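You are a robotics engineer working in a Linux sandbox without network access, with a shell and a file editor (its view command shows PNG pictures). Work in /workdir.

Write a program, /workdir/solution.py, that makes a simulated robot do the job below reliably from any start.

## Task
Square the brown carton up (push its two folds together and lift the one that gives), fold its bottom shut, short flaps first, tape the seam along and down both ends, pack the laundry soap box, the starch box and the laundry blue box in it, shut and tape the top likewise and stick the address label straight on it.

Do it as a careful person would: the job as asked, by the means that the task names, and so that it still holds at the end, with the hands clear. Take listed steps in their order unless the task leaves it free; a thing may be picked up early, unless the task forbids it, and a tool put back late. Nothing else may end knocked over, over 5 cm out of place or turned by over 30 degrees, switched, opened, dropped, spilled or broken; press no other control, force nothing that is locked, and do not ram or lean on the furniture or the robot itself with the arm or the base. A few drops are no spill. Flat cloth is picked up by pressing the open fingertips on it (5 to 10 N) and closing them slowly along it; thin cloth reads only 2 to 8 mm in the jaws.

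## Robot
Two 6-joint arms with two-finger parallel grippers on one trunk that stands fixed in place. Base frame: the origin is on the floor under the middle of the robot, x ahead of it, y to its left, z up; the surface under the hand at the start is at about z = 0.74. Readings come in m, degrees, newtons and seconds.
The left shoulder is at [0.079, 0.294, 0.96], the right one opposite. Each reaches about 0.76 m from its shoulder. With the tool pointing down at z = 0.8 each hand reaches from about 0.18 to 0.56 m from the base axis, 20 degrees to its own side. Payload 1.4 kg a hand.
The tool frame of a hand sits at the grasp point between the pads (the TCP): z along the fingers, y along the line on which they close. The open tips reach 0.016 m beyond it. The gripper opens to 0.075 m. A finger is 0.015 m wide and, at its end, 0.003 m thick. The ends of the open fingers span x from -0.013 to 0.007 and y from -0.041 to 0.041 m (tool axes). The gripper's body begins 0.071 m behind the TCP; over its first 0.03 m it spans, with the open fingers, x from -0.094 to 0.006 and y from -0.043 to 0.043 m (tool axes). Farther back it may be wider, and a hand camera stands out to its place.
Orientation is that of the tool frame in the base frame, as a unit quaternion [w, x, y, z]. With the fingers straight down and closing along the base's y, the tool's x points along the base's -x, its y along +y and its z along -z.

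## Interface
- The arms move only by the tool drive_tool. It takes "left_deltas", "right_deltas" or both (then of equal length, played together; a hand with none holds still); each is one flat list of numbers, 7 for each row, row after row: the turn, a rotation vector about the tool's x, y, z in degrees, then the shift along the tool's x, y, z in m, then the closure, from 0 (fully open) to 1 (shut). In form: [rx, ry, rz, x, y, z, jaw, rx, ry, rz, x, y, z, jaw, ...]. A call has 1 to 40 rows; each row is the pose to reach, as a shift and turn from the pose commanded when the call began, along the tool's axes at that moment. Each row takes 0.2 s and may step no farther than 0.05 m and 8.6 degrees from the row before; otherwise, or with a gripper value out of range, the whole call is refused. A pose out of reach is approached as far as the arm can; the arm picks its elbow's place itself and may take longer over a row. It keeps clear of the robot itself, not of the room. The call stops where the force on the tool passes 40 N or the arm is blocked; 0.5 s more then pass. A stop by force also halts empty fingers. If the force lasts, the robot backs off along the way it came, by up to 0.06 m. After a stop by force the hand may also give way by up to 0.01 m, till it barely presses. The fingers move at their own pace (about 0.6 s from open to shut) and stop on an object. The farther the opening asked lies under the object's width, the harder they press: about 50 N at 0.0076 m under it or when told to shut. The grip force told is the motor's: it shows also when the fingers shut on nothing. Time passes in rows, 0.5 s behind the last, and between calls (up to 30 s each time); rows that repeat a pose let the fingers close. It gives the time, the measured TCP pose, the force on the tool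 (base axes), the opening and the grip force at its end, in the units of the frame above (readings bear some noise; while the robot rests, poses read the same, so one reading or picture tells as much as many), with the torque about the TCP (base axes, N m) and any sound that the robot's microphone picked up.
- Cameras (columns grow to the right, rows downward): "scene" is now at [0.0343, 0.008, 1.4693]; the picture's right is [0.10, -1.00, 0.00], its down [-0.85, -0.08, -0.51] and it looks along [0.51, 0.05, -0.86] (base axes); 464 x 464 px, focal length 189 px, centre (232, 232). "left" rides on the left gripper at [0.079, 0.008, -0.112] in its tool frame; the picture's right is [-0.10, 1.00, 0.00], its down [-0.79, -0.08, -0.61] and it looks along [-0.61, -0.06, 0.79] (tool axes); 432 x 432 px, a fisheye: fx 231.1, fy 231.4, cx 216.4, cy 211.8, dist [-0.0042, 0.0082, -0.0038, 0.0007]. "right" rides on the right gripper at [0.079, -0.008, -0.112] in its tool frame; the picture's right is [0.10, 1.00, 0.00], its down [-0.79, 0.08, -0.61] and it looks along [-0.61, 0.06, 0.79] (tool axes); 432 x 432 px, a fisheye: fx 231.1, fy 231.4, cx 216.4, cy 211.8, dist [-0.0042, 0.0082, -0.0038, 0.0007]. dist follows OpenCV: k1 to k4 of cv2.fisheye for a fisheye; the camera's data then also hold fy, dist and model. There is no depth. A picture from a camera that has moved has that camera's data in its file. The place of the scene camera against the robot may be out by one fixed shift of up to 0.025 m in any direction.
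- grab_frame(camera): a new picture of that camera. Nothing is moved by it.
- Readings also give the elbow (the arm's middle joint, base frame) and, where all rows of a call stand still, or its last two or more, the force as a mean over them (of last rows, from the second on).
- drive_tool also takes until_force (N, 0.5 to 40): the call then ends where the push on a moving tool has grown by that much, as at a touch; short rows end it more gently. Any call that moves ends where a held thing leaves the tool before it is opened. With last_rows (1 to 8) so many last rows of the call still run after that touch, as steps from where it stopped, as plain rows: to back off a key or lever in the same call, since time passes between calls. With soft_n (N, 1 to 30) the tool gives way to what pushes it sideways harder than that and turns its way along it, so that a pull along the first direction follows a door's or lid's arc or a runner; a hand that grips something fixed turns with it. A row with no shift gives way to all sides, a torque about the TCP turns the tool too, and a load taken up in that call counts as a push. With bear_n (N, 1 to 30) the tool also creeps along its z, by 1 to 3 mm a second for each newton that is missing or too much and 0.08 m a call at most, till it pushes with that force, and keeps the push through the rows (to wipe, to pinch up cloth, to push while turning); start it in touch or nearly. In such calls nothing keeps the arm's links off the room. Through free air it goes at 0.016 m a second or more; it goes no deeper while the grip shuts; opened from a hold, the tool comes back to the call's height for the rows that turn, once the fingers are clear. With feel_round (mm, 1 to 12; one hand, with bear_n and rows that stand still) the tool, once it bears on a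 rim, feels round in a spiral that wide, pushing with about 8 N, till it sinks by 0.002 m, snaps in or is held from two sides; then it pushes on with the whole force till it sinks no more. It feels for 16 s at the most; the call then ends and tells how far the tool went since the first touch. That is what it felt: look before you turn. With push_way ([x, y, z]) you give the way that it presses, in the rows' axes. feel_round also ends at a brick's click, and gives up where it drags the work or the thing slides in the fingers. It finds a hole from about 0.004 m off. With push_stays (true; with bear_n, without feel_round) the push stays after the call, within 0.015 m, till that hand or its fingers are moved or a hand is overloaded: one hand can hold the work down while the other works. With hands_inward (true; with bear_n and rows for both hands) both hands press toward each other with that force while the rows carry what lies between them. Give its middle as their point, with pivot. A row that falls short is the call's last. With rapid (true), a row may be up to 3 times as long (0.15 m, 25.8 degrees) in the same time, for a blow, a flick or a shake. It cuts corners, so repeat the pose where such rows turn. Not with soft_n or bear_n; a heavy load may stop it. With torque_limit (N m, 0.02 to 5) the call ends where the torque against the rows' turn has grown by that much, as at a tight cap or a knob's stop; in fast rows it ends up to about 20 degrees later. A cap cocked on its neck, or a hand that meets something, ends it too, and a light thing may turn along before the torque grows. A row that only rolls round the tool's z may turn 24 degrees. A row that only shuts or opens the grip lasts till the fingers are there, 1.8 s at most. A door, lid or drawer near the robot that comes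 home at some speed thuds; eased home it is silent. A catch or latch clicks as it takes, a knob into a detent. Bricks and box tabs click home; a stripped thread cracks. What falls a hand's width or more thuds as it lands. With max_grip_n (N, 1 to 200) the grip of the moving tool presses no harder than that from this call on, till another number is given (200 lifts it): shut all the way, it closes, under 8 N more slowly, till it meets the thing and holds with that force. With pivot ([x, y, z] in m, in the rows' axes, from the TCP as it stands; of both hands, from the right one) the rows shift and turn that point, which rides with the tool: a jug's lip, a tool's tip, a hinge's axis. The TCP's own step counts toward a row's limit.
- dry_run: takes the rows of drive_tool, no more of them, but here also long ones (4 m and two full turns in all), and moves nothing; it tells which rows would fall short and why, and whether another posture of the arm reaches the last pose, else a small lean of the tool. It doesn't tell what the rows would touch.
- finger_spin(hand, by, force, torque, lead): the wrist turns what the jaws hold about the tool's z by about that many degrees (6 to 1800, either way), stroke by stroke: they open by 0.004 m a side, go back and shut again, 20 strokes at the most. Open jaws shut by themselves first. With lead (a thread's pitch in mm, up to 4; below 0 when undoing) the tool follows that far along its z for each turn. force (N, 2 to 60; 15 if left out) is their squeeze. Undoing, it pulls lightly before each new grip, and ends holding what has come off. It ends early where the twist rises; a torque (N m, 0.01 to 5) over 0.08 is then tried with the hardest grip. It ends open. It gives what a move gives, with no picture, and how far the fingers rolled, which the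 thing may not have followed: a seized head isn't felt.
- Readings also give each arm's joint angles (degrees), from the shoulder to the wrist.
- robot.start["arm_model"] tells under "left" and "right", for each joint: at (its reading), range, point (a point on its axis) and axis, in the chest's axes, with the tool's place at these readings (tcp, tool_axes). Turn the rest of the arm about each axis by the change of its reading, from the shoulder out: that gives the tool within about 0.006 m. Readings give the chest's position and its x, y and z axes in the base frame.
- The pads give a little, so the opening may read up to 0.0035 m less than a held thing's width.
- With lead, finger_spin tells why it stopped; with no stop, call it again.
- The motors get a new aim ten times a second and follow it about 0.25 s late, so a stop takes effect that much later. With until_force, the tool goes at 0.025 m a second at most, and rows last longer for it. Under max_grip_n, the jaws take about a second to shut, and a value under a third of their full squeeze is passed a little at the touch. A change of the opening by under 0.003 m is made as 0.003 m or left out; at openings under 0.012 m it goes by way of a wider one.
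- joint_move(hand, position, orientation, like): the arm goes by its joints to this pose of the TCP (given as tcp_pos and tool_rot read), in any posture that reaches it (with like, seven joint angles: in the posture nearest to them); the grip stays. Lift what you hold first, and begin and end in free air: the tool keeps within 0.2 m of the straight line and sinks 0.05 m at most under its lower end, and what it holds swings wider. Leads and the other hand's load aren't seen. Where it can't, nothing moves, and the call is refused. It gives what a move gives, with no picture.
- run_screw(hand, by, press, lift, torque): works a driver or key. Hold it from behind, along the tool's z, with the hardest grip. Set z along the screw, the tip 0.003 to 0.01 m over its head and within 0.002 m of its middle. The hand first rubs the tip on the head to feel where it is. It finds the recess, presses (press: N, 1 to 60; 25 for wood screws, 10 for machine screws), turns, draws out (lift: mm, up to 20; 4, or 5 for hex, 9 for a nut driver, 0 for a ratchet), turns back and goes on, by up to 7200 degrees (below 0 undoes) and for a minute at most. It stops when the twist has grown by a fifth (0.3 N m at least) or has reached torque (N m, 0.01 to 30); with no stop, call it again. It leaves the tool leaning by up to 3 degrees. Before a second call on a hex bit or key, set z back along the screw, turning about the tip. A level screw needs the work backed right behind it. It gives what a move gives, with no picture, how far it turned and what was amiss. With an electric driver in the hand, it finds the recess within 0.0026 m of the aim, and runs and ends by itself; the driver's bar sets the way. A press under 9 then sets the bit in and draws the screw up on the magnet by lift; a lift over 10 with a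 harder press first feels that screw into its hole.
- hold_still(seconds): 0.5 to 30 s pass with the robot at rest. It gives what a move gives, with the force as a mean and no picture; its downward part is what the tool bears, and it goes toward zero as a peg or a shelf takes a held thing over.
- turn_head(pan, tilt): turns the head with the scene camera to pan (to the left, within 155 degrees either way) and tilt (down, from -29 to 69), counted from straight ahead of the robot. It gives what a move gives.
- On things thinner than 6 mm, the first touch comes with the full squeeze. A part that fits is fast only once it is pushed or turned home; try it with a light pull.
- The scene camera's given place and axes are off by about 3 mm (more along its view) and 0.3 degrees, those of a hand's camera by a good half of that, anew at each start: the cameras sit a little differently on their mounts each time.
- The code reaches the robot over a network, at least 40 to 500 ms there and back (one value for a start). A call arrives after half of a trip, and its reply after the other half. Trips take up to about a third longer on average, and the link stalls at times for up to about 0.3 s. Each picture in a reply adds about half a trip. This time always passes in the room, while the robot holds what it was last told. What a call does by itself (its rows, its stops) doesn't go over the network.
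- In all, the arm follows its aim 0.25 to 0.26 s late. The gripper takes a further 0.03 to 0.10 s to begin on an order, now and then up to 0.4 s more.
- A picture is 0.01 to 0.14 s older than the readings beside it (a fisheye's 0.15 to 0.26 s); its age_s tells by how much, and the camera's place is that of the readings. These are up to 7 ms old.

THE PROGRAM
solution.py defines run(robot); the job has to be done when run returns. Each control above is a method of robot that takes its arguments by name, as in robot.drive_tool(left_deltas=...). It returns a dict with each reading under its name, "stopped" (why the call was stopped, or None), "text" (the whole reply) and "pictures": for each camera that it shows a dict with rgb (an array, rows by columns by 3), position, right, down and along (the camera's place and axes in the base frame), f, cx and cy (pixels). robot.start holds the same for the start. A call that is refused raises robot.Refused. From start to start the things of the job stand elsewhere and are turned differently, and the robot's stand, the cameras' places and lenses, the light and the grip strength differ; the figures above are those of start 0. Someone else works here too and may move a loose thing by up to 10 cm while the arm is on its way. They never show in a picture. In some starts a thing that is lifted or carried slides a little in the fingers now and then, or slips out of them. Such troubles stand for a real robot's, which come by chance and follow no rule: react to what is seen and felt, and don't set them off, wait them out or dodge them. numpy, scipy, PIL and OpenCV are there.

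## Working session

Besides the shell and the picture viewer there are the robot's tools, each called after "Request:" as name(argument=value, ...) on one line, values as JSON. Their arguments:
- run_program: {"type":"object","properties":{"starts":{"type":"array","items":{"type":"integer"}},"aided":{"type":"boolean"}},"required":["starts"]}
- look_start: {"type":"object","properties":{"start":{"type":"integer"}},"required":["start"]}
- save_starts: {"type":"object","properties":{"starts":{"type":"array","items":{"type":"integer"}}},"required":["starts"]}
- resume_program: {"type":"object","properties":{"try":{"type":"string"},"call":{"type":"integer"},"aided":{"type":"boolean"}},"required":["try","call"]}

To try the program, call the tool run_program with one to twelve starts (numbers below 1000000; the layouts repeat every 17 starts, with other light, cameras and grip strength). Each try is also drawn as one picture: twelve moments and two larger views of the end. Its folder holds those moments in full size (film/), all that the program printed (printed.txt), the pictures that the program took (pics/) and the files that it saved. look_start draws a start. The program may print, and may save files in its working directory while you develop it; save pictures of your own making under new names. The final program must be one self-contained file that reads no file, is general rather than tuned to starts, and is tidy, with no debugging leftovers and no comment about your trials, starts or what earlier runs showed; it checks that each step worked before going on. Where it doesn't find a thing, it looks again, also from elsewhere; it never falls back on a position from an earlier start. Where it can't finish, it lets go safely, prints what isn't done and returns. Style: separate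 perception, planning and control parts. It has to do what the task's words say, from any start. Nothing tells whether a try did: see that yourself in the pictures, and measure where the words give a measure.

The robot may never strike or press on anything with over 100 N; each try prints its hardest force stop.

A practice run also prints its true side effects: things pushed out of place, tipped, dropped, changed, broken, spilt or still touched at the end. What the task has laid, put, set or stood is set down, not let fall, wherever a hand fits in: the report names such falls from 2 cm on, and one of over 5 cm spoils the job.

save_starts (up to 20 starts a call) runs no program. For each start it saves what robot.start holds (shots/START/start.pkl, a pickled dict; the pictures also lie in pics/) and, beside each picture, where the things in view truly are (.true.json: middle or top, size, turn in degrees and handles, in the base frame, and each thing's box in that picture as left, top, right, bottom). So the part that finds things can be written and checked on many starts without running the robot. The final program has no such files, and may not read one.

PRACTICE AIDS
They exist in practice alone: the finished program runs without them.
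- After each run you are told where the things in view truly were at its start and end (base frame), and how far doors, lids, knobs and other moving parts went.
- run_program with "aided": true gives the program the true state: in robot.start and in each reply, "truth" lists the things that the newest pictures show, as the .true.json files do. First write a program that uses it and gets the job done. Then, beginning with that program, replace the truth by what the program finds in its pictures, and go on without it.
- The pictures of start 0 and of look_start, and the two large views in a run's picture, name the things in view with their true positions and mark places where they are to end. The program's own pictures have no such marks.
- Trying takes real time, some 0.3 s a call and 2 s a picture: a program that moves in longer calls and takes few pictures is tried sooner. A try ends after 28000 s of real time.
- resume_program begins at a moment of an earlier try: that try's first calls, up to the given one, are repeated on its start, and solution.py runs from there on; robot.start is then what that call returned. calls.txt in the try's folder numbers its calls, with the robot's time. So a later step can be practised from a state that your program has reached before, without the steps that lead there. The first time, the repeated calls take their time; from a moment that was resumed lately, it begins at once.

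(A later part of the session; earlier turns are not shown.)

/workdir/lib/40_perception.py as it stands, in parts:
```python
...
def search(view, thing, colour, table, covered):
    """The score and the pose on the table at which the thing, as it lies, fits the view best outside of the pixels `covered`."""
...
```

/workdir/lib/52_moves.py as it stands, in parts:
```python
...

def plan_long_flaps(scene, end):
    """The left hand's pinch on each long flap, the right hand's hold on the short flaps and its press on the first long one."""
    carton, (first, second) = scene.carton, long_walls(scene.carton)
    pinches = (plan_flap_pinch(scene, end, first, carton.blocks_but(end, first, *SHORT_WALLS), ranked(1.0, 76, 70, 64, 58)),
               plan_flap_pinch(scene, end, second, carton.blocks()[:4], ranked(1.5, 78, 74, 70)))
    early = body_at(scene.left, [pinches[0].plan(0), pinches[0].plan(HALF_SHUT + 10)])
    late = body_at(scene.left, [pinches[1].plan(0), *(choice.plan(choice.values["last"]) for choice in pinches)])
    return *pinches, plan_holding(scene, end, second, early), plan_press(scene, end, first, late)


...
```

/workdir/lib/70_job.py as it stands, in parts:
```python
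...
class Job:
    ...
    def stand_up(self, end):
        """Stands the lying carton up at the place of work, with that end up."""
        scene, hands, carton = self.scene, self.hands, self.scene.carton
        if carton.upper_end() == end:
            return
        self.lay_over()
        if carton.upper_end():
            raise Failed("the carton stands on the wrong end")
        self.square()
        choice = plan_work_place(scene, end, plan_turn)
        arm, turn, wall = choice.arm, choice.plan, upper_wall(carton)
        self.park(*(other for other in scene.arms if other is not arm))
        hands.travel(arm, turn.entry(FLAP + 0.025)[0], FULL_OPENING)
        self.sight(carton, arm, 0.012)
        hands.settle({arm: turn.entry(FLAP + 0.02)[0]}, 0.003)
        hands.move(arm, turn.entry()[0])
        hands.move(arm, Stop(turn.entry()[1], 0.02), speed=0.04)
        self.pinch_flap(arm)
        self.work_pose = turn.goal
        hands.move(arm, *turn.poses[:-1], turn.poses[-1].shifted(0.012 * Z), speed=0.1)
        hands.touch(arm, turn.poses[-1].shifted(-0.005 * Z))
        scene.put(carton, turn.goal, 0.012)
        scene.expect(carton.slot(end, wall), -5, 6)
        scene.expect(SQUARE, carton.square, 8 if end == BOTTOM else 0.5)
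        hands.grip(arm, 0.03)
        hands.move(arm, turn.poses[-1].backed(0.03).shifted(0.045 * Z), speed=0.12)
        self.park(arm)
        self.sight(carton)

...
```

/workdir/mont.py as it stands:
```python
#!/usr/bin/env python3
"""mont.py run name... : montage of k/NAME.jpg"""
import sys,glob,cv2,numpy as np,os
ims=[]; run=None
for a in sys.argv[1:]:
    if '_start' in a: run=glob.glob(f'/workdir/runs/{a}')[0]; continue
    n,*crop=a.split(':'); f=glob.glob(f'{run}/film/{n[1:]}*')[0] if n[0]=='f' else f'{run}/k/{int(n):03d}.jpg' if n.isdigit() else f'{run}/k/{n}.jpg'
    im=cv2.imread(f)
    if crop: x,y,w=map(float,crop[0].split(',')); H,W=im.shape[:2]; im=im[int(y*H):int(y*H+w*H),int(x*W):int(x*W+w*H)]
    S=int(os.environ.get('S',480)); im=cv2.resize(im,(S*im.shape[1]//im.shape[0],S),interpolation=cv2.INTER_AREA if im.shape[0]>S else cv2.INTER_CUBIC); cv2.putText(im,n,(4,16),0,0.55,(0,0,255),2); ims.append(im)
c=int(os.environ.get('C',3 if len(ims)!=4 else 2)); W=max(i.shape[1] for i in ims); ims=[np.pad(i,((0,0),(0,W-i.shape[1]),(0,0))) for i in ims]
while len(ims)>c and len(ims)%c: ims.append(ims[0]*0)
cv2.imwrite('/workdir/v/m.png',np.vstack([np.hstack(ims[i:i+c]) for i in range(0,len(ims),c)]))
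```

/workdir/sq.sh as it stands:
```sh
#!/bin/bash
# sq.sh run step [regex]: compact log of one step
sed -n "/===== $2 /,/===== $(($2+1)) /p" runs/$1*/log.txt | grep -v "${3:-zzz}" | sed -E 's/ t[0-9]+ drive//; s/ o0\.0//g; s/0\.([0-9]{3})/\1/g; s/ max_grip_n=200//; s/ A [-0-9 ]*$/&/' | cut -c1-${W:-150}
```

```bash
cd /workdir && for f in runs/091_start{4,5,15} runs/093*; do echo "$(basename $f | cut -d_ -f2) $(grep -E '# (goal|plan_(work_place|anchor|pincer|long_flaps|squeeze|label |stroke))' $f/log.txt | sed -E 's/^[0-9]+ # (plan_)?//; s/ [a-z_]+=[-0-9.e]+//g; s/\([0-9]+s\)//; s/(left|right) c//g; s/\.[0-9]( |$)/ /g; s/work_place/W/; s/long_flaps/L/; s/stroke/s/; s/pincer/P/; s/anchor/A/; s/squeeze/Q/; s/goal \[ ?([^ ]+) +([^ ]+) +[^ ]+ *\]/@\1,\2/; s/ +/ /g' | tr -d '\n')"; done; W=130 ./sq.sh 093_start16 7 | sed -n '/^311 /,$p' | head -20
```

```text
start4 @0.41,-0.15 128W 22 s 2 s 0 L 3 2 3 0 P 1 A 4 Q 0 3 @0.43,-0.15 128W 57 s 0 s 0 L 4 2 1 0 P 1 A 2 label 2 
start5 @0.41,-0.15 128W 20 s 2 s 0 L 3 2 3 0 P 1 A 3 Q 0 2 @0.43,-0.18 128W 49 s 0 s 0 L 3 2 1 0 P 1 A 1 label 0 
start15 @0.45,-0.18 -52W 26 s 10 s 3 L 2 2 0 1 P 1 A 17 Q 0 2 @0.43,-0.15 -52W 48 s 0 s 0 L 3 2 1 0 P 1 A 4 label 2 
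start16 @0.49,-0.18 128W 46 s 13 s 0 L 2 2 3 1 L 3 2 3 1 P 1 P 1 P 1 A 39 
start17 @0.43,-0.15 128W 21 s 2 s 0 L 3 2 3 0 P 1 A 3 Q 0 2 @0.43,-0.12 128W 54 s 0 s 0 L 4 2 1 0 P 1 A 1 label 2 
start18 
start19 @0.41,-0.21 128W 36 s 7 s 0 L 2 2 2 0 P 1 A 4 Q 0 2 @0.43,-0.24 124W 71 s 3 s 0 L 2 2 1 0 P 1 P 1 P 1 P 1 A 2 
start20 @0.41,-0.15 128W 21 s 2 s 0 L 3 2 3 0 P 1 A 7 Q 1 2 @0.41,-0.15 128W 38 s 0 s 0 L 3 2 1 0 P 1 A 1 label 2 
start23 
start24 @0.39,-0.15 128W 22 s 8 s 0 L 3 2 2 0 P 1 A 5 L 9 2 7 0 P 1 A 3 Q 1 2 @0.41,-0.18 128W 47 s 0 s 0 L 3 2 1 0 P 1 A 1 label 2 
start28 @0.45,-0.18 -52W 24 s 5 s 2 L 2 2 0 1 P 1 A 16 Q 0 3 @0.45,-0.15 -52W 41 s 0 s 1 L 2 2 1 0 P 1 A 3 label 2 
311 R4 R[401 -021 1.016 F -0 1 -6 o21.6] 
312 look right gun 59/0.90 [15 -1 3] A 88 90 91 90 90 0 0 0 0
312 # roll -123 -60 30 | bel -74 -2 -64 | true 10 -6 792 L 32 ax 34 3 | fix -0 20 -13 grip -0 -3 1
312 # MISHAP the tape has not been cut
313 t556 hold_ seconds=1 
314 L6 until_force=20 L[475 -056 939 F 2 -0 -1] 
315 L20 L[115 519 997 F 1 1 1] 
315 # resync right [ 0.4 -0.1  0.4 -1.6 -5.8  6.2]
316 t565 joint hand=right position=[401, -0208, 1.0175] like=[54.93824721765544, 1.8067458514122734, 0.0, 124.97077505237425, -14.
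316 # MISHAP the right hand finds no clear way
317 t574 hold_ seconds=1 
317 # MISHAP the right hand finds no clear way
317 # FAILED Failed('the right hand finds no clear way') 
```

```bash
cd /workdir && W=140 ./sq.sh 093_start19 15 | tail -14;  W=140 ./sq.sh 093_start19 16 | grep -v 'look right gun' | head -30; S=440 C=3 ./mont.py 093_start19 430 431 end_scene:0.25,0.3,0.5
```

```text
402 L5 L[378 -129 873 F 1 -2 -3 o13.2] 
403 R4 R[484 -237 853 F 0 0 15] T90,0,90,90
404 L12 L[325 -187 935 F -1 2 -0 o40.6] 
405 look left carton 85/0.75 [-10 2 -1] A 87 90 90 90 90 88 0 88 90
406 L2 L[334 -195 931 F -2 3 -1 o40.6] 
407 L4 L[354 -218 913 F -2 1 1 o40.6] 
408 L1 L[352 -219 912 F -1 -0 0 o2.5] T90,1,90,90
409 L23 L[385 -188 897 F 3 -3 0 o2.5] T90,44,90,90 @520 -189 790 y-54 t90
410 R8 R[510 -222 934 F -4 -1 -1] T89,44,88,53
411 L5 L[374 -195 899 F 3 -1 -1 o2.5] T89,43,88,53 @513 -193 790 y-54 t90
412 L1 L[371 -195 898 F 3 -1 -0 o19.6] T89,34,88,53
413 L4 L[358 -149 912 F 3 -2 -1 o19.6] T89,33,88,53
414 look left carton 128/0.84 [-11 -1 0] A 87 90 90 90 90 89 33 88 53
414 # ===== 16 tape the top real 1658
414 # ===== 16 tape the top real 1658
415 R28 R[327 -743 839 F -2 6 -0 o48.2] 
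415 # resync right [-0.1 -1.2  1.8 -0.2 -0.5 -0.1]
416 t848 joint hand=right position=[3266, -7429, 8388] like=[-68.15909554829459, 58.61186123463399, 0.0, 52.988931940587605, 66.511222367739
417 R2 R[322 -741 833 F 1 -2 -1 o48.2] 
419 R3 R[324 -744 805 F -0 0 1 o48.2] 
421 R2 R[328 -741 794 F -0 -1 0 o48.2] 
422 R3 R[337 -739 767 F -0 -1 1 o48.2] 
423 R1 R[337 -739 767 F -3 4 0 o21.8] 
424 R6 R[339 -738 826 F 0 -1 -6 o21.8] 
425 # plan_pincer left c1.3 tilt=59 along=-055 (0s)
426 L9 L[402 -194 942 F -2 4 -1 o74.5] 
427 look left gun 60/0.54 [-12 -6 1] carton 120/0.92 [-13 -0 0] A 87 90 90 90 90 88 33 88 53
428 L3 L[403 -190 922 F 0 -1 1 o74.5] 
429 L2 L[403 -192 923 F 1 -1 1 o74.5] 
430 L29 L[406 -182 847 F 0 -1 24 o29.7] T90,90,90,90 @516 -193 790 y-56 t90
431 look left leaflet 45/0.21 carton 107/0.39 [-13 4 0] feeder 45/0.24 A 90 90 90 90 90 90 90 90 90
432 look left leaflet 45/0.00 carton 107/0.44 [-14 -7 0] feeder 41/0.24 A 90 90 90 90 90 90 90 90 91
432 # MISHAP the carton is not where it should be
433 t872 hold_ seconds=1 
434 L1 L[406 -182 847 F 0 -0 25 o44.5] 
435 L9 until_force=20 L[380 -142 871 F 2 -2 -2 o44.5] T89,52,89,53
436 L6 until_force=20 L[381 -144 939 F -0 0 -1 o44.5] 
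437 L29 L[132 529 1.000 F 1 0 1 o44.5] 
438 R2 R[334 -737 827 F 2 -5 -5 o21.8] 
439 R4 R[334 -739 783 F -1 4 -3 o21.8] 
440 R2 R[333 -738 779 F 0 -0 -3 o21.8] 
441 R18 until_force=8 R[333 -737 768 F 2 -4 2 o21.8]  !! stopped in row 14 (right hand): the force on the tool changed by as much as was ask
442 R1 R[333 -737 768 F 1 -1 -1 o41.7] 
443 R4 R[315 -741 831 F 0 -0 -2 o41.7] [ WARN:0@0.017] global loadsave.cpp:275 findDecoder imread_('/workdir/runs/093_start19/k/430.jpg'): can't open/read file: check file path/integrity
Traceback (most recent call last):
  File "/workdir/./mont.py", line 10, in <module>
    S=int(os.environ.get('S',480)); im=cv2.resize(im,(S*im.shape[1]//im.shape[0],S),interpolation=cv2.INTER_AREA if im.shape[0]>S else cv2.INTER_CUBIC); cv2.putText(im,n,(4,16),0,0.55,(0,0,255),2); ims.append(im)
                                                        ^^^^^^^^
AttributeError: 'NoneType' object has no attribute 'shape'
```

View /workdir/runs/093_start19/film.png

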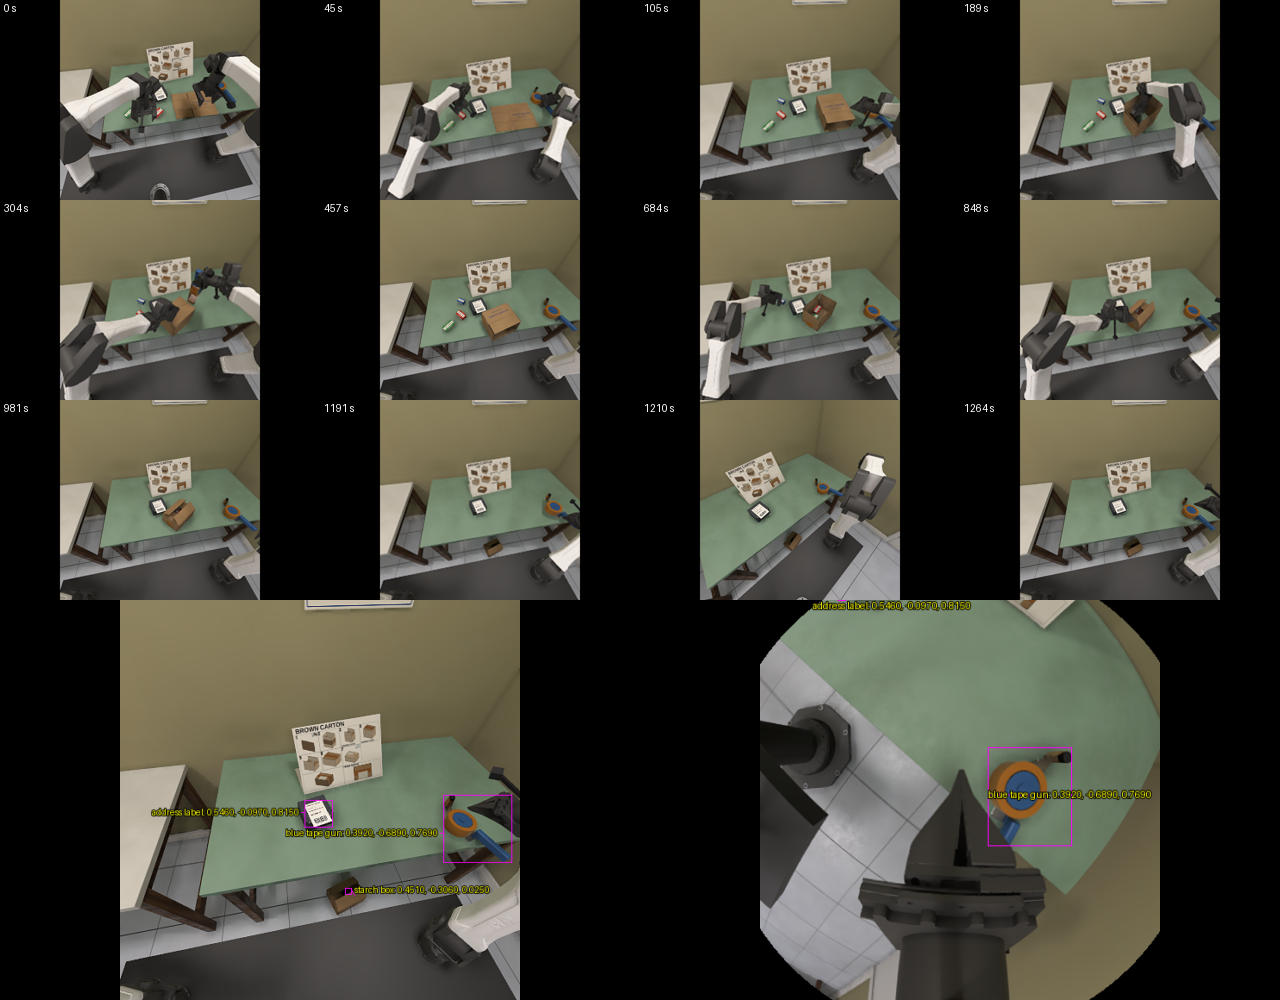

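```bash
cd /workdir && W=140 ./sq.sh 093_start19 16 | grep -v 'look right gun' | sed -n '31,$p' | grep -E '#|@|carton|!!| T[0-9]' | grep -v plan_view | cut -c1-135 | head -60; S=460 C=3 ./mont.py 093_start19 431 463 093_start17 $(grep -A22 '===== 16' runs/093_start17/log.txt | grep 'look left' | sed -n 2p | cut -d' ' -f1)
```

```text
445 look scene carton 53/0.79 [-11 -4 1] A 91 90 90 90 90 90 89 90 89
447 look right carton 99/0.79 [-12 -2 1] A 90 90 90 90 90 90 89 90 89
447 look right carton 125/0.90 [-12 -1 0] A 88 90 90 90 90 83 50 78 53
457 # plan_pincer left c1.5 tilt=66 along=-055 (0s)
459 look left gun 68/0.55 [-13 -8 2] carton 86/0.87 [-11 -1 0] feeder 50/0.90 [-13 -1 1] A 88 90 90 90 90 83 50 80 53
461 L29 L[410 -177 845 F 1 -2 25 o26.9] T90,90,90,90
462 look left leaflet 39/0.05 [-32 -3 2] carton 99/0.37 [-13 2 0] feeder 58/0.16 [-12 -1 1] A 90 90 90 90 90 90 90 90 90
463 look left leaflet 33/0.00 [-32 -3 2] carton 100/0.35 [-13 1 -0] feeder 21/0.04 [-12 -1 1] A 90 90 90 90 90 90 90 90 90
463 # MISHAP the carton is not where it should be
464 t947 hold_ seconds=1 T89,82,89,80
465 L15 until_force=20 L[415 -178 1.052 F 1 1 -0 o26.9] T89,53,89,53
465 # resync left [ 0.   7.  -9.8 27.2 -0.  -0.2]
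468 # resync right [ 0.2 -0.3  0.2  0.2 -3.7  0.3]
473 R18 until_force=8 R[338 -736 765 F 0 -2 2 o21.8]  !! stopped in row 15 (right hand): the force on the tool changed by as much as wa
477 look scene carton 53/0.84 [-10 -3 0] A 89 90 90 90 90 90 90 90 90
479 look right carton 103/0.82 [-11 -2 0] A 89 90 90 90 90 90 90 90 90
479 look right carton 129/0.91 [-11 -1 -0] A 88 90 90 90 90 83 51 79 53
492 # plan_pincer left c1.5 tilt=66 along=-055 (0s)
494 look left gun 67/0.48 [-11 -10 2] carton 54/0.90 [-11 -4 -0] feeder 54/0.88 [-12 -1 1] A 88 90 90 90 90 83 51 79 53
496 L29 L[403 -181 846 F 0 -0 24 o27.2] T90,90,90,90
497 look left leaflet 37/0.11 [-31 -3 2] carton 107/0.47 [-10 -9 -1] feeder 15/0.42 [-12 -2 1] A 91 90 90 90 90 90 91 90 90
498 R32 R[529 -347 1.053 F -0 0 -6 o21.8] T89,79,90,80 !! stopped in row 31 (left hand): the arm was blocked (hand on something outside
498 # MISHAP a move was stopped in row 31 (left hand): the arm was blocked (hand on something outside); the commanded pose is now the m
499 t1034 hold_ seconds=1 T89,81,89,81
500 L6 until_force=20 L[409 -188 912 F 2 -3 -1 o27.2] T89,53,89,53
500 # resync left [-0.  -2.2  2.2 -6.8  0.3  0.1]
503 # resync right [-1.6 -1.6  5.7  0.7  3.3 -1. ]
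508 R18 until_force=8 R[340 -733 766 F 0 -0 2 o21.8]  !! stopped in row 12 (right hand): the force on the tool changed by as much as wa
512 look scene carton 53/0.80 [-10 -6 -1] A 91 90 90 90 90 90 91 90 90
514 look right carton 102/0.80 [-9 -4 -1] A 90 90 90 90 90 90 91 90 91
514 look right carton 127/0.90 [-10 -3 -1] A 88 90 90 90 90 83 50 87 53
524 # plan_pincer left c1.5 tilt=66 along=-055 (0s)
526 look left gun 55/0.45 [-10 -14 1] carton 96/0.86 [-8 -3 -1] feeder 62/0.91 [-11 -2 1] A 88 90 90 90 90 83 50 87 53
528 L29 L[406 -179 846 F -1 1 24 o29.7] T90,90,90,90 @515 -193 790 y-56 t90
529 look left leaflet 39/0.13 [-31 -4 2] carton 101/0.37 [-11 1 -1] feeder 57/0.16 [-11 -2 1] A 90 90 90 90 90 90 90 90 90
530 look left carton 64/0.87 [-4 -2 -1] A 90 90 90 90 90 90 91 90 91
531 R32 R[546 -342 977 F -1 0 -3 o21.8] T89,82,90,81
531 # resync right [-0.7 -2.1 -0.1 -1.5 -1.1  2.2]
536 # roll 135 -40 12 | bel 135 0 -41 | true 135 3 -48 L 12 ax 1 -0 | fix 0 -0 1 grip 1 -3 1
538 # roll 128 -40 11 | bel 128 3 -39 | true 131 6 -46 L 12 ax 1 0 | fix 0 -2 0 grip 1 -3 1
539 R6 R[528 -315 992 F 4 -3 -4 o21.8] @511 -187 790 y-57 t90 !! heard: rip
540 # roll 116 -40 10 | bel 111 2 -42 | true 120 3 -47 L 10 ax 3 1 | fix 0 -3 1 grip 0 -3 1
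541 R4 R[515 -303 985 F 3 -3 -6 o21.8] T89,83,90,81 @485 -156 790 y-58 t90
542 # roll 116 -40 10 | bel 70 -9 -46 | true 121 1 -54 L 3 ax 3 2 | fix 0 3 5 grip 0 -3 1
544 # roll 116 -26 10 | bel 70 -4 -30 | true 120 5 -36 L 3 ax 6 2 | fix 0 5 8 grip 0 -3 1
546 # roll 116 -12 10 | bel 70 -1 -13 | true 121 7 -20 L 3 ax 4 2 | fix 0 6 8 grip 0 -3 1
548 # roll 116 0 10 | bel 76 1 1 | true 125 9 -5 L 4 ax 5 2 | fix 0 5 7 grip 0 -3 1
550 # roll 114 18 11 | bel 103 5 24 | true 152 15 18 L 9 ax 2 1 | fix 6 2 4 grip 0 -4 1
552 # roll 102 18 12 | bel 107 2 21 | true 157 11 16 L 12 ax 3 1 | fix 4 1 2 grip 0 -4 1
554 # roll 90 16 13 | bel 93 1 18 | true 144 9 12 L 13 ax 2 1 | fix 2 0 1 grip 0 -4 1
556 # roll 85 12 13 | bel 72 -15 -4 | true 124 -8 -9 L 10 ax 1 4 | fix 10 9 1 grip 0 -4 1
558 # roll 70 12 15 | bel 68 -18 -12 | true 120 -12 -19 L 12 ax 1 6 | fix 11 20 1 grip 0 -3 1
559 R5 R[490 -255 1.011 F 2 -3 -6 o21.8] @481 -152 790 y-60 t90
560 # roll 50 12 17 | bel 59 -18 -18 | true 120 -7 -24 L 17 ax 3 8 | fix 5 20 1 grip 0 -4 1
561 R6 R[468 -228 1.008 F 5 -3 -4 o21.8] T89,84,90,81 @467 -132 790 y-62 t90
562 # roll 25 12 19 | bel 31 -23 -19 | true 120 -7 -25 L 19 ax 2 8 | fix 1 20 1 grip 0 -3 1
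563 L15 L[395 -166 1.012 F 1 -2 -2 o29.7] T88,53,89,44 @452 -119 790 y-61 t90
563 # plan_anchor left c2.1 azimuth=-90 tilt=58 roll=45 (0s)
563 # resync left [ 0.1  2.5 -5.1 26.8  0.2 -0.2]
566 L13 L[452 -119 820 F -1 1 1] T88,53,89,47 @448 -121 790 y-63 t90
```

View /workdir/v/m.png

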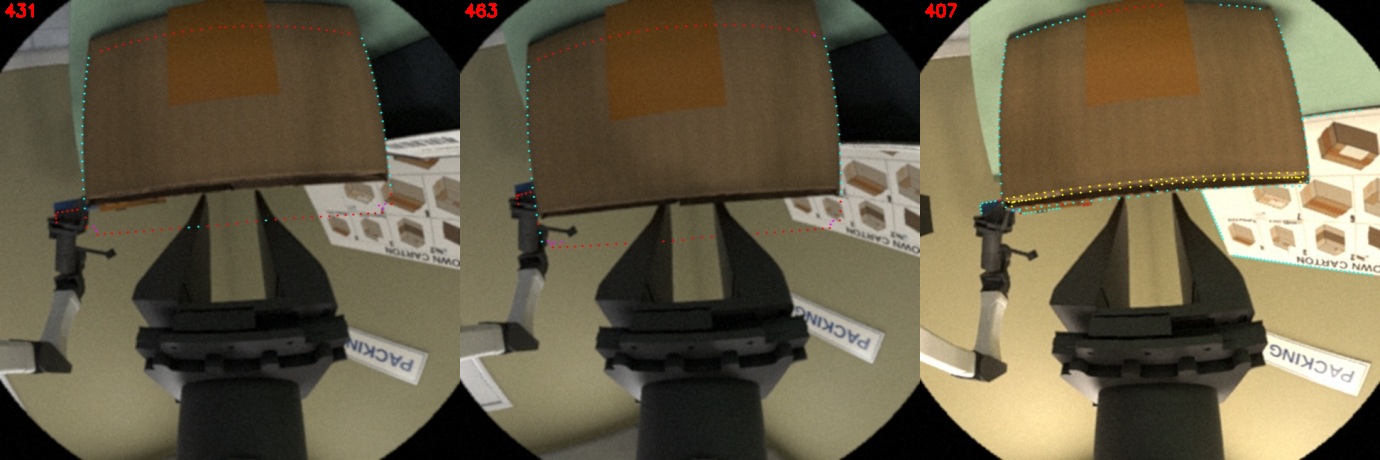

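```bash
cd /workdir && grep -E '^(464|498|531|434) ' runs/093_start19/log.txt | cut -c1-420; grep -E '^(430|461|496|528|465|563) ' runs/093_start19/lag.txt; echo; for f in runs/091_start{4,5,15,16} runs/093*; do grep -A9 plan_pincer $f/log.txt | grep -E 'plan_pincer|drive L2[0-9] .* o[23]' | while read n a b c rest; do if [ "$a" = "#" ]; then echo -n "$(basename $f) $(echo $rest | cut -d' ' -f2) "; else grep "^$n " $f/lag.txt | awk -v F="$(echo $rest | grep -o 'F [-0-9]* [-0-9]* [-0-9]*')" '{print "j4",$6,"lag",$10,$11,$12,"give",$22,$23,$24,F}'; fi; done; done; grep -n "def give" -B2 -A14 lib/20_arm.py; grep -n "SPREAD\|DRIFT\|STIFF\|YIELD" lib/20_arm.py
```

```text
434 t873 drive L1 max_grip_n=200 L[0.406 -0.182 0.847 F 0 -0 25 o44.5] 
464 t947 hold_ seconds=1 T89,82,89,80
498 t1032 drive R32 R[0.529 -0.347 1.053 F -0 0 -6 o21.8] T89,79,90,80 !! stopped in row 31 (left hand): the arm was blocked (hand on something outside); the commanded pose is now the measured one
498 # MISHAP a move was stopped in row 31 (left hand): the arm was blocked (hand on something outside); the commanded pose is now the measured one
531 t1116 drive R32 R[0.546 -0.342 0.977 F -1 0 -3 o21.8] T89,82,90,81
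531 # resync right [-0.7 -2.1 -0.1 -1.5 -1.1  2.2]
430 1.0 53.35 43.61 95.67 -19.35 87.32 3.25 -0.12 2.06 1.17 19.25 -0.39 0.02 -0.03 1.47 0.72 1.77 -0.02 0.01 0.00 3.32 2.30 19.18 0.05 0.15
461 1.0 52.06 43.94 103.19 -34.82 84.51 2.18 -0.14 1.79 1.33 21.99 -0.04 -0.06 0.00 1.43 0.50 2.32 0.05 0.02 0.00 3.32 2.31 21.09 0.30 0.13
465 1.0 51.41 27.35 109.65 -56.37 83.41 2.32 0.00 7.05 -9.75 27.16 -0.04 -0.17 -0.14 -1.09 -3.62 -4.55 -0.31 0.10 0.00 0.00 0.00 0.00 0.00 0.00
496 1.0 52.61 43.71 103.02 -33.90 83.79 1.64 -0.77 2.36 1.47 21.38 0.59 -0.76 0.00 1.42 0.52 2.33 0.07 0.02 0.00 3.32 2.31 21.07 0.45 0.12
528 1.0 52.63 43.68 102.87 -33.70 85.24 2.41 0.10 1.72 2.02 21.37 0.46 0.12 0.00 1.43 0.52 2.33 0.06 0.01 0.00 3.33 2.32 21.16 0.36 0.08
563 1.0 52.63 27.84 117.88 -63.09 85.04 2.89 0.09 2.52 -5.09 26.81 0.16 -0.16 -0.21 -8.19 9.63 -4.26 -0.24 -0.05 0.00 0.00 0.00 0.00 0.00 0.00

091_start4 tilt=59 j4 -11.74 lag 2.08 1.16 20.07 give 2.95 2.38 19.55 F -1 -0 25
091_start4 tilt=59 j4 -24.25 lag 1.77 1.45 19.80 give 2.98 2.16 19.34 F -0 0 25
091_start5 tilt=59 j4 -17.98 lag 2.02 1.17 20.21 give 2.84 2.37 19.62 F 0 -0 25
091_start5 tilt=59 j4 -28.79 lag 1.90 1.20 20.25 give 3.02 2.19 19.59 F -1 2 24
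091_start15 tilt=59 j4 -6.62 lag 1.93 1.78 20.93 give 3.19 2.42 19.51 F 1 -0 26
091_start15 tilt=59 j4 -22.48 lag 1.27 0.56 20.73 give 3.02 2.18 19.45 F 0 -1 24
091_start16 tilt=66 091_start16 tilt=66 j4 -15.99 lag 1.47 1.54 16.88 give 3.24 2.46 21.29 F -0 -1 20
093_start16 tilt=59 j4 -5.25 lag 2.26 1.17 19.11 give 3.22 2.42 19.24 F -1 0 24
093_start16 tilt=66 093_start16 tilt=66 j4 -21.32 lag 2.32 0.88 22.06 give 3.20 2.42 20.62 F 0 -1 25
093_start17 tilt=59 j4 -15.26 lag 2.10 1.63 18.78 give 2.88 2.37 19.54 F 0 -1 25
093_start17 tilt=59 j4 -31.66 lag 1.57 0.91 19.44 give 2.76 2.10 19.37 F -0 1 24
093_start19 tilt=59 j4 -12.68 lag 1.96 1.40 19.89 give 3.08 2.40 19.26 F 0 -0 25
093_start19 tilt=59 j4 -19.35 lag 2.06 1.17 19.25 give 3.32 2.30 19.18 F 0 -1 24
093_start19 tilt=66 j4 -34.82 lag 1.79 1.33 21.99 give 3.32 2.31 21.09 F 1 -2 25
093_start19 tilt=66 j4 -33.90 lag 2.36 1.47 21.38 give 3.32 2.31 21.07 F 0 -0 24
093_start19 tilt=66 j4 -33.70 lag 1.72 2.02 21.37 give 3.33 2.32 21.16 F -1 1 24
093_start20 tilt=59 j4 -15.22 lag 2.14 0.70 21.25 give 2.86 2.37 19.56 F 1 0 26
093_start20 tilt=59 j4 -28.19 lag 1.66 1.46 19.66 give 2.88 2.14 19.50 F -1 -1 25
093_start24 tilt=59 j4 -17.23 lag 1.68 1.23 19.68 give 2.71 2.34 19.42 F -1 0 24
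093_start24 tilt=66 j4 -26.85 lag 1.83 1.62 20.37 give 2.92 2.37 20.99 F -0 1 24
093_start24 tilt=59 j4 -29.13 lag 1.69 1.73 18.71 give 2.88 2.12 18.95 F 0 -0 24
093_start28 tilt=59 j4 -7.21 lag 1.73 2.14 20.01 give 3.20 2.43 19.54 F 0 -1 25
093_start28 tilt=59 j4 -22.06 lag 1.92 1.35 19.34 give 3.09 2.20 19.33 F 1 -2 23
124-        return self.at(self.joints)
125-
126:    def give(self, joints, loads):
127-        """How far the command must lie beyond the joints for the soft arm to exert the loads (force, point)."""
128-        links, tool = self._links(joints + self.offsets)
129-        shoulder, elbow, knuckle, wrist = self.base(links)
130-        across = heading(90 - self.side * joints[0])
131-        axes = (-self.side * Z, across, across, across, self.side * cross(unit(wrist - knuckle), across), -self.side * tool.z)
132-        pivots = (self.base.p, shoulder, elbow, knuckle, wrist, wrist)
133-        return [sum(axis @ cross(point - pivot, force) for force, point in loads) for axis, pivot in zip(axes, pivots)] / JOINT_STIFFNESS
134-
135-    def balls(self, joints, on_tool):
136-        """Balls that cover the arm, with the balls `on_tool` riding on its tool."""
137-        links, tool = self._links(joints + self.offsets)
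138-        shoulder, elbow, knuckle, wrist = self.base(links)
139-        across = heading(90 - self.side * joints[0])
140-        crank = elbow + 0.06 * rot(across, FOREARM_CRANK - 90) @ unit(knuckle - elbow)
13:JOINT_STIFFNESS = vec(4.2, 4.2, 4.2, 0.24, 0.24, 0.2)   # N m per degree
36:    SPREAD = vec(0.012, 0.006, 0.006, *[0.8] * 3, 0.7, 0.8, 0.8, 2.5, 1.8, 2.2, *[0.002] * 3, *[0.5] * 3)
37:    DRIFT = vec(*[0.0005] * 3, *[0.0] * 3, 0.1, 0.15, 0.15, 0.5, 0.4, 0.4, *[0.0005] * 3, *[0.1] * 3)
45:        self.set(np.zeros(len(self.SPREAD)))
133:        return [sum(axis @ cross(point - pivot, force) for force, point in loads) for axis, pivot in zip(axes, pivots)] / JOINT_STIFFNESS
```

```bash
cd /workdir && W=125 ./sq.sh 093_start24 7 | awk '$1<=216' | grep -E '# roll|MISHAP|plan_|!!|@| B[0-9]' | grep -v plan_view | sed 's/ grip.*//; s/ !! heard//' | cut -c1-112 | tail -42;  grep -E '^19[23] ' runs/093_start28/log.txt | cut -c1-330
```

```text
150 # roll 25 12 19 | bel 32 -2 11 | true 34 5 13 L 23 ax 2 -4 | fix -18 2 -2
151 # plan_anchor left c5.1 azimuth=-90 tilt=65 roll=45 (0s)
153 L10 L[395 -043 925 F 1 0 16] @330 -177 859 y-56 t90
154 R8 R[358 -084 1.109 F -0 -1 6 o21.8] T0,1,0,0: rip
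155 # roll 0 12 25 | bel -2 -4 11 | true 2 6 13 L 28 ax 2 -4 | fix -17 4 -2
156 R7 R[338 -051 1.102 F 0 -2 5 o21.8] : rip
157 # roll -25 12 30 | bel -18 -6 12 | true -15 5 13 L 35 ax 3 -3 | fix -20 8 -2
158 R7 R[317 -013 1.093 F 1 -2 5 o21.8] : rip
159 # roll -48 12 35 | bel -42 -6 13 | true -39 6 13 L 40 ax 3 -2 | fix -20 12 -2
160 R6 R[302 019 1.085 F 0 -3 2 o21.8] : rip
161 # roll -66 12 40 | bel -64 -1 14 | true -62 11 12 L 44 ax 2 -2 | fix -20 13 -2
162 R5 R[288 043 1.077 F 0 -4 0 o21.8] : rip
163 # roll -80 12 44 | bel -81 3 15 | true -79 15 12 L 48 ax 3 -2 | fix -19 11 -2
165 # roll -90 12 47 | bel -116 11 2 | true -115 25 -1 L 46 ax 4 -4 | fix -3 5 -2
167 # roll -98 12 50 | bel -114 8 3 | true -113 22 0 L 48 ax 5 -4 | fix 6 -0 -2
169 # roll -106 13 53 | bel -108 5 13 | true -105 17 10 L 52 ax 5 -4 | fix 7 -3 -2
171 # roll -116 10 56 | bel -98 -5 18 | true -98 5 12 L 58 ax 4 -2 | fix -3 -0 -7
172 R5 R[248 084 1.042 F 0 -4 -0 o21.8] : rip
173 # roll -121 0 57 | bel -101 -6 18 | true -98 4 13 L 63 ax 4 -1 | fix -15 3 -18
175 # roll -119 -8 57 | bel -96 -8 17 | true -93 2 13 L 68 ax 3 1 | fix -20 8 -20
177 # roll -116 -10 57 | bel -91 -8 16 | true -90 -0 12 L 69 ax 2 1 | fix -20 13 -20
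178 R3 R[259 080 1.013 F 1 -3 2 o21.8] : rip
179 # roll -116 -25 56 | bel -76 -13 16 | true -74 -4 12 L 72 ax 0 2 | fix -20 20 -20
180 R3 R[268 076 1.003 F 0 1 5 o21.8] : rip
181 # roll -116 -40 55 | bel -62 -13 15 | true -61 -6 13 L 75 ax -1 3 | fix -20 20 -20
183 # roll -116 -55 53 | bel -53 -18 15 | true -51 -10 12 L 76 ax -1 4 | fix -20 20 -20
184 R4 R[281 052 1.005 F -1 3 7 o22.0] : rip
185 # roll -116 -60 48 | bel -38 -18 14 | true -35 -10 14 L 74 ax -2 3 | fix -20 20 -20
186 R4 R[292 035 1.019 F -1 4 9 o22.2] : rip
187 # roll -117 -60 42 | bel -26 -18 14 | true -23 -11 13 L 69 ax -2 2 | fix -20 20 -20
188 R4 R[303 016 1.030 F -0 3 11 o22.4] : rip
189 # roll -120 -60 36 | bel -11 -18 14 | true -8 -11 12 L 65 ax -2 2 | fix -20 20 -20
190 R4 R[316 -001 1.043 F -1 2 15 o22.9] : rip
191 # roll -123 -60 30 | bel 1 -14 14 | true 3 -9 11 L 61 ax -2 1 | fix -20 20 -20
191 # MISHAP the tape has not been cut
196 R40 R[271 -597 861 F 1 -2 -3 o21.8] : snap
199 R17 until_force=8 R[281 -591 761 F 1 -1 1 o21.8]  !! stopped in row 17 (right hand): the force on the tool c
206 # plan_long_flaps left c9.2 skew=78 last=70 left c2.4 skew=60 last=74 right c7.1 lean=10 inset=045 turn=0 ri
209 L2 L[328 -048 939 F -0 2 -0 o40.0] @334 -181 859 y-56 t90
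210 L4 L[354 -073 939 F -1 1 1 o40.0] @354 -210 859 y-56 t90
211 L2 L[355 -073 939 F -1 -0 -0 o39.8] @355 -210 859 y-56 t90
213 # MISHAP the hand has not got hold of the flap
192 t309 drive L22 L[0.143 0.502 1.001 F 1 1 0 o0.0] T0,0,0,1
193 t321 drive R40 R[0.137 -0.447 1.534 F 0 0 -4 o21.9]  !! right hand out of reach, approached as far as the arm can: row 27 (row 27: joint 4 at its end (1 is at the shoulder); short by 0.02 m and 4.0 degrees)
193 # MISHAP a hand could not get to where it was to go
```

```bash
cd /workdir && cat > t3.py <<'EOF'
import re,sys,glob
runs=[r for a in sys.argv[1:] for r in sorted(glob.glob('runs/'+a))]
cols=[]
for r in runs:
    seq=[]
    for l in open(r+'/log.txt'):
        m=re.search(r'# roll (\S+) (\S+) (\S+) \| bel (\S+) (\S+) (\S+) \| true (\S+) (\S+) (\S+) L (\S+) .*fix (\S+) (\S+) (\S+)',l)
        if m:
            v=[int(x) for x in m.groups()]
            if v[0]==135: seq=[]; cols.append((r[5:].replace('_start',':'),seq))
            seq.append(v)
import os
a,b=map(int,os.environ.get('R','16,32').split(','))
print(' '*13+''.join(f'{n:>15}' for n,_ in cols))
for i in range(a,b):
    aim=[s[i][:3] for _,s in cols if len(s)>i]
    if aim: print('%5d%4d%4d'%tuple(aim[0])+''.join((' |%5d%4d%4d'%(s[i][3],s[i][5],s[i][10]) if len(s)>i else ' |'+' '*13) for _,s in cols))
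EOF
python3 t3.py 093_start17 093_start20 093_start28 093_start24 091_start15 | cut -c1-180; R=0,16 python3 t3.py 093_start17 093_start20 093_start28 093_start24 | cut -c1-135
```

```text
                      093:17         093:17         093:20         093:20         093:28         093:28         093:24         093:24         093:24         091:15         091:15
  -48  12  35 |  -44  17 -20 |  -46  18 -19 |  -44  14 -13 |  -47  16 -15 |  -49  16 -13 |  -49  17 -14 |  -42  13 -20 |  -45  12 -12 |  -47  14 -15 |  -48  17 -15 |  -46  17 -18
  -66  12  40 |  -60  17 -20 |  -63  17 -20 |  -65  14 -14 |  -63  16 -17 |  -65  16 -13 |  -66  17 -14 |  -64  14 -20 |  -61  14 -15 |  -62  14 -17 |  -66  17 -14 |  -64  17 -20
  -80  12  44 |  -70  17 -20 |  -81  17 -19 |  -81  14 -13 |  -83  16 -15 |  -82  15 -12 |  -81  17 -13 |  -81  15 -19 |  -79  14 -15 |  -84  14 -15 |  -80  16 -14 |  -81  18 -19
  -90  12  47 |  -84  16 -20 |  -91  17 -18 |  -92  15 -12 |  -94  16 -13 |  -93  15 -10 |  -94  17 -11 | -116   2  -3 |  -97  14 -11 |  -96  14 -11 |  -94  16 -12 |  -93  17 -17
  -98  12  50 |  -95  16 -20 | -122   1  -4 | -100  14 -11 | -114   6  -3 | -100  15  -9 | -101  17  -9 | -114   3   6 | -118   1   1 | -115   3  -1 | -111  10  -4 | -119   0  -4
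 -106  13  53 | -128  -3  -7 | -116   5   2 | -121   4  -2 | -111   8  -1 | -117   9  -2 | -115  13  -3 | -108  13   7 | -110   7   4 | -111   7   2 | -117   4   2 | -113   6   0
 -116  10  56 | -121   7  -4 | -114  11   0 | -119   9   0 | -117  12   0 | -118   8  -1 | -119  11  -2 |  -98  18  -3 | -113  10   2 | -115  13   1 | -112  15   0 | -115   9   0
 -121   0  57 | -123   0  -3 | -119   1  -1 | -122   0   0 | -119   2  -1 | -122   1   0 | -123   2  -1 | -101  18 -15 | -120   0   1 | -119   2   0 | -120   2  -1 | -119   1  -1
 -119  -8  57 | -118  -7  -3 | -117  -6  -2 | -118  -6  -1 | -114  -6  -4 | -120  -7   1 | -120  -7   0 |  -96  17 -20 | -114  -5  -2 | -114  -5  -3 | -118  -5  -2 | -115  -4  -4
 -116 -10  57 | -117 -11  -3 | -117 -10  -1 | -117 -10   0 | -111  -8  -4 | -120 -12   3 | -119 -12   2 |  -91  16 -20 | -112  -7  -2 | -112  -8  -3 | -118  -9  -1 | -112  -8  -4
 -116 -25  56 | -117 -25  -2 | -117 -24  -1 | -117 -24   1 | -112 -22  -4 | -112 -24   3 | -119 -26   4 |  -76  16 -20 | -112 -22  -2 | -111 -24  -3 | -117 -25   0 | -112 -23  -4
 -116 -40  55 | -116 -38  -2 | -117 -40   0 | -117 -41   1 | -112 -39  -4 | -112 -38   3 | -119 -41   5 |  -62  15 -20 | -112 -39  -2 | -111 -40  -3 | -117 -41   1 | -112 -40  -4
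 -116 -55  53 | -116 -55  -2 |              | -117 -57   2 |              | -112 -55   3 |              |  -53  15 -20 | -112 -57  -2 |              | -117 -56   2 |             
 -116 -60  48 | -115 -60  -2 |              | -116 -59   2 |              | -111 -61   3 |              |  -38  14 -20 | -112 -61  -2 |              | -117 -60   2 |             
 -117 -60  42 | -115 -60  -2 |              |              |              | -111 -60   3 |              |  -26  14 -20 | -112 -59  -2 |              | -116 -60   2 |             
 -120 -60  36 |              |              |              |              |              |              |  -11  14 -20 |              |              |              |             
                      093:17         093:17         093:20         093:20         093:28         093:28         093:24         093:24  
  135 -40  12 |  138 -40  -2 |  137 -43  -1 |  134 -40   0 |  136 -42  -1 |  136 -43  -1 |  138 -44  -2 |  140 -36  -3 |  137 -37  -1 |
  128 -40  11 |  130 -41  -3 |  130 -40  -2 |  131 -39  -1 |  129 -41  -2 |  129 -38  -2 |  131 -40  -4 |  128 -38  -3 |  129 -38  -2 |
  116 -40  10 |  120 -40  -5 |  117 -40  -2 |  115 -40  -1 |  117 -40  -2 |  113 -43  -2 |  114 -41  -4 |  116 -40  -4 |  117 -44  -2 |
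  116 -40  10 |  119 -39  -7 |  116 -41  -2 |  115 -40  -1 |  116 -40  -2 |  112 -42  -2 |  113 -41  -4 |  116 -42  -4 |  117 -43  -3 |
  116 -26  10 |  119 -30  -8 |  116 -29  -3 |  115 -30  -1 |  116 -28  -3 |  112 -30  -2 |  113 -30  -4 |  114 -28  -4 |  117 -27  -3 |
  116 -12  10 |  120 -13 -10 |  117 -12  -3 |  115 -13  -1 |  117 -14  -3 |  113 -12  -2 |  114 -12  -4 |  115 -12  -4 |  117 -12  -3 |
  116   0  10 |  119   4 -12 |  116   4  -3 |  115   2  -1 |  116   3  -3 |  111   5  -2 |  114   1  -4 |  110   4  -4 |  116   2  -3 |
  114  18  11 |   98  16  -2 |  103  17   3 |  102  17   6 |  101  17   5 |  102  19   6 |  103  17   3 |  100  18   5 |  101  17   4 |
  102  18  12 |  100  19  -1 |  105  21   1 |  105  21   4 |  107  21   2 |  107  20   3 |  107  20   0 |  107  20   2 |  109  21   0 |
   90  16  13 |   91  16  -2 |   94  18  -1 |   92  16   3 |   92  16   0 |   92  16   1 |   93  17  -1 |   92  15   1 |   91  17   0 |
   85  12  13 |   91  15  -5 |   94  17  -7 |   91  15  -1 |   92  16  -4 |   92  15  -3 |   92  17  -6 |   90  11  -2 |   89  12  -3 |
   70  12  15 |   78  15 -10 |   80  17 -13 |   81  15  -7 |   82  16 -11 |   82  15 -10 |   80  16 -12 |   80  11  -9 |   81  12  -9 |
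   50  12  17 |   61  16 -17 |   58  18 -17 |   57  14 -12 |   58  16 -16 |   57  15 -15 |   56  16 -15 |   58  11 -14 |   57  12 -13 |
   25  12  19 |   33  16 -20 |   30  18 -20 |   29  15 -14 |   30  16 -19 |   29  15 -17 |   30  16 -18 |   32  11 -18 |   26  12 -14 |
    0  12  25 |   -3  16 -18 |   -2  17 -19 |   -2  15 -12 |   -7  16 -15 |   -4  15 -15 |   -4  16 -16 |   -2  11 -17 |   -4  12 -12 |
  -25  12  30 |  -24  16 -19 |  -26  18 -18 |  -28  15 -11 |  -25  16 -15 |  -27  16 -14 |  -26  16 -15 |  -18  12 -20 |  -28  12 -10 |
```

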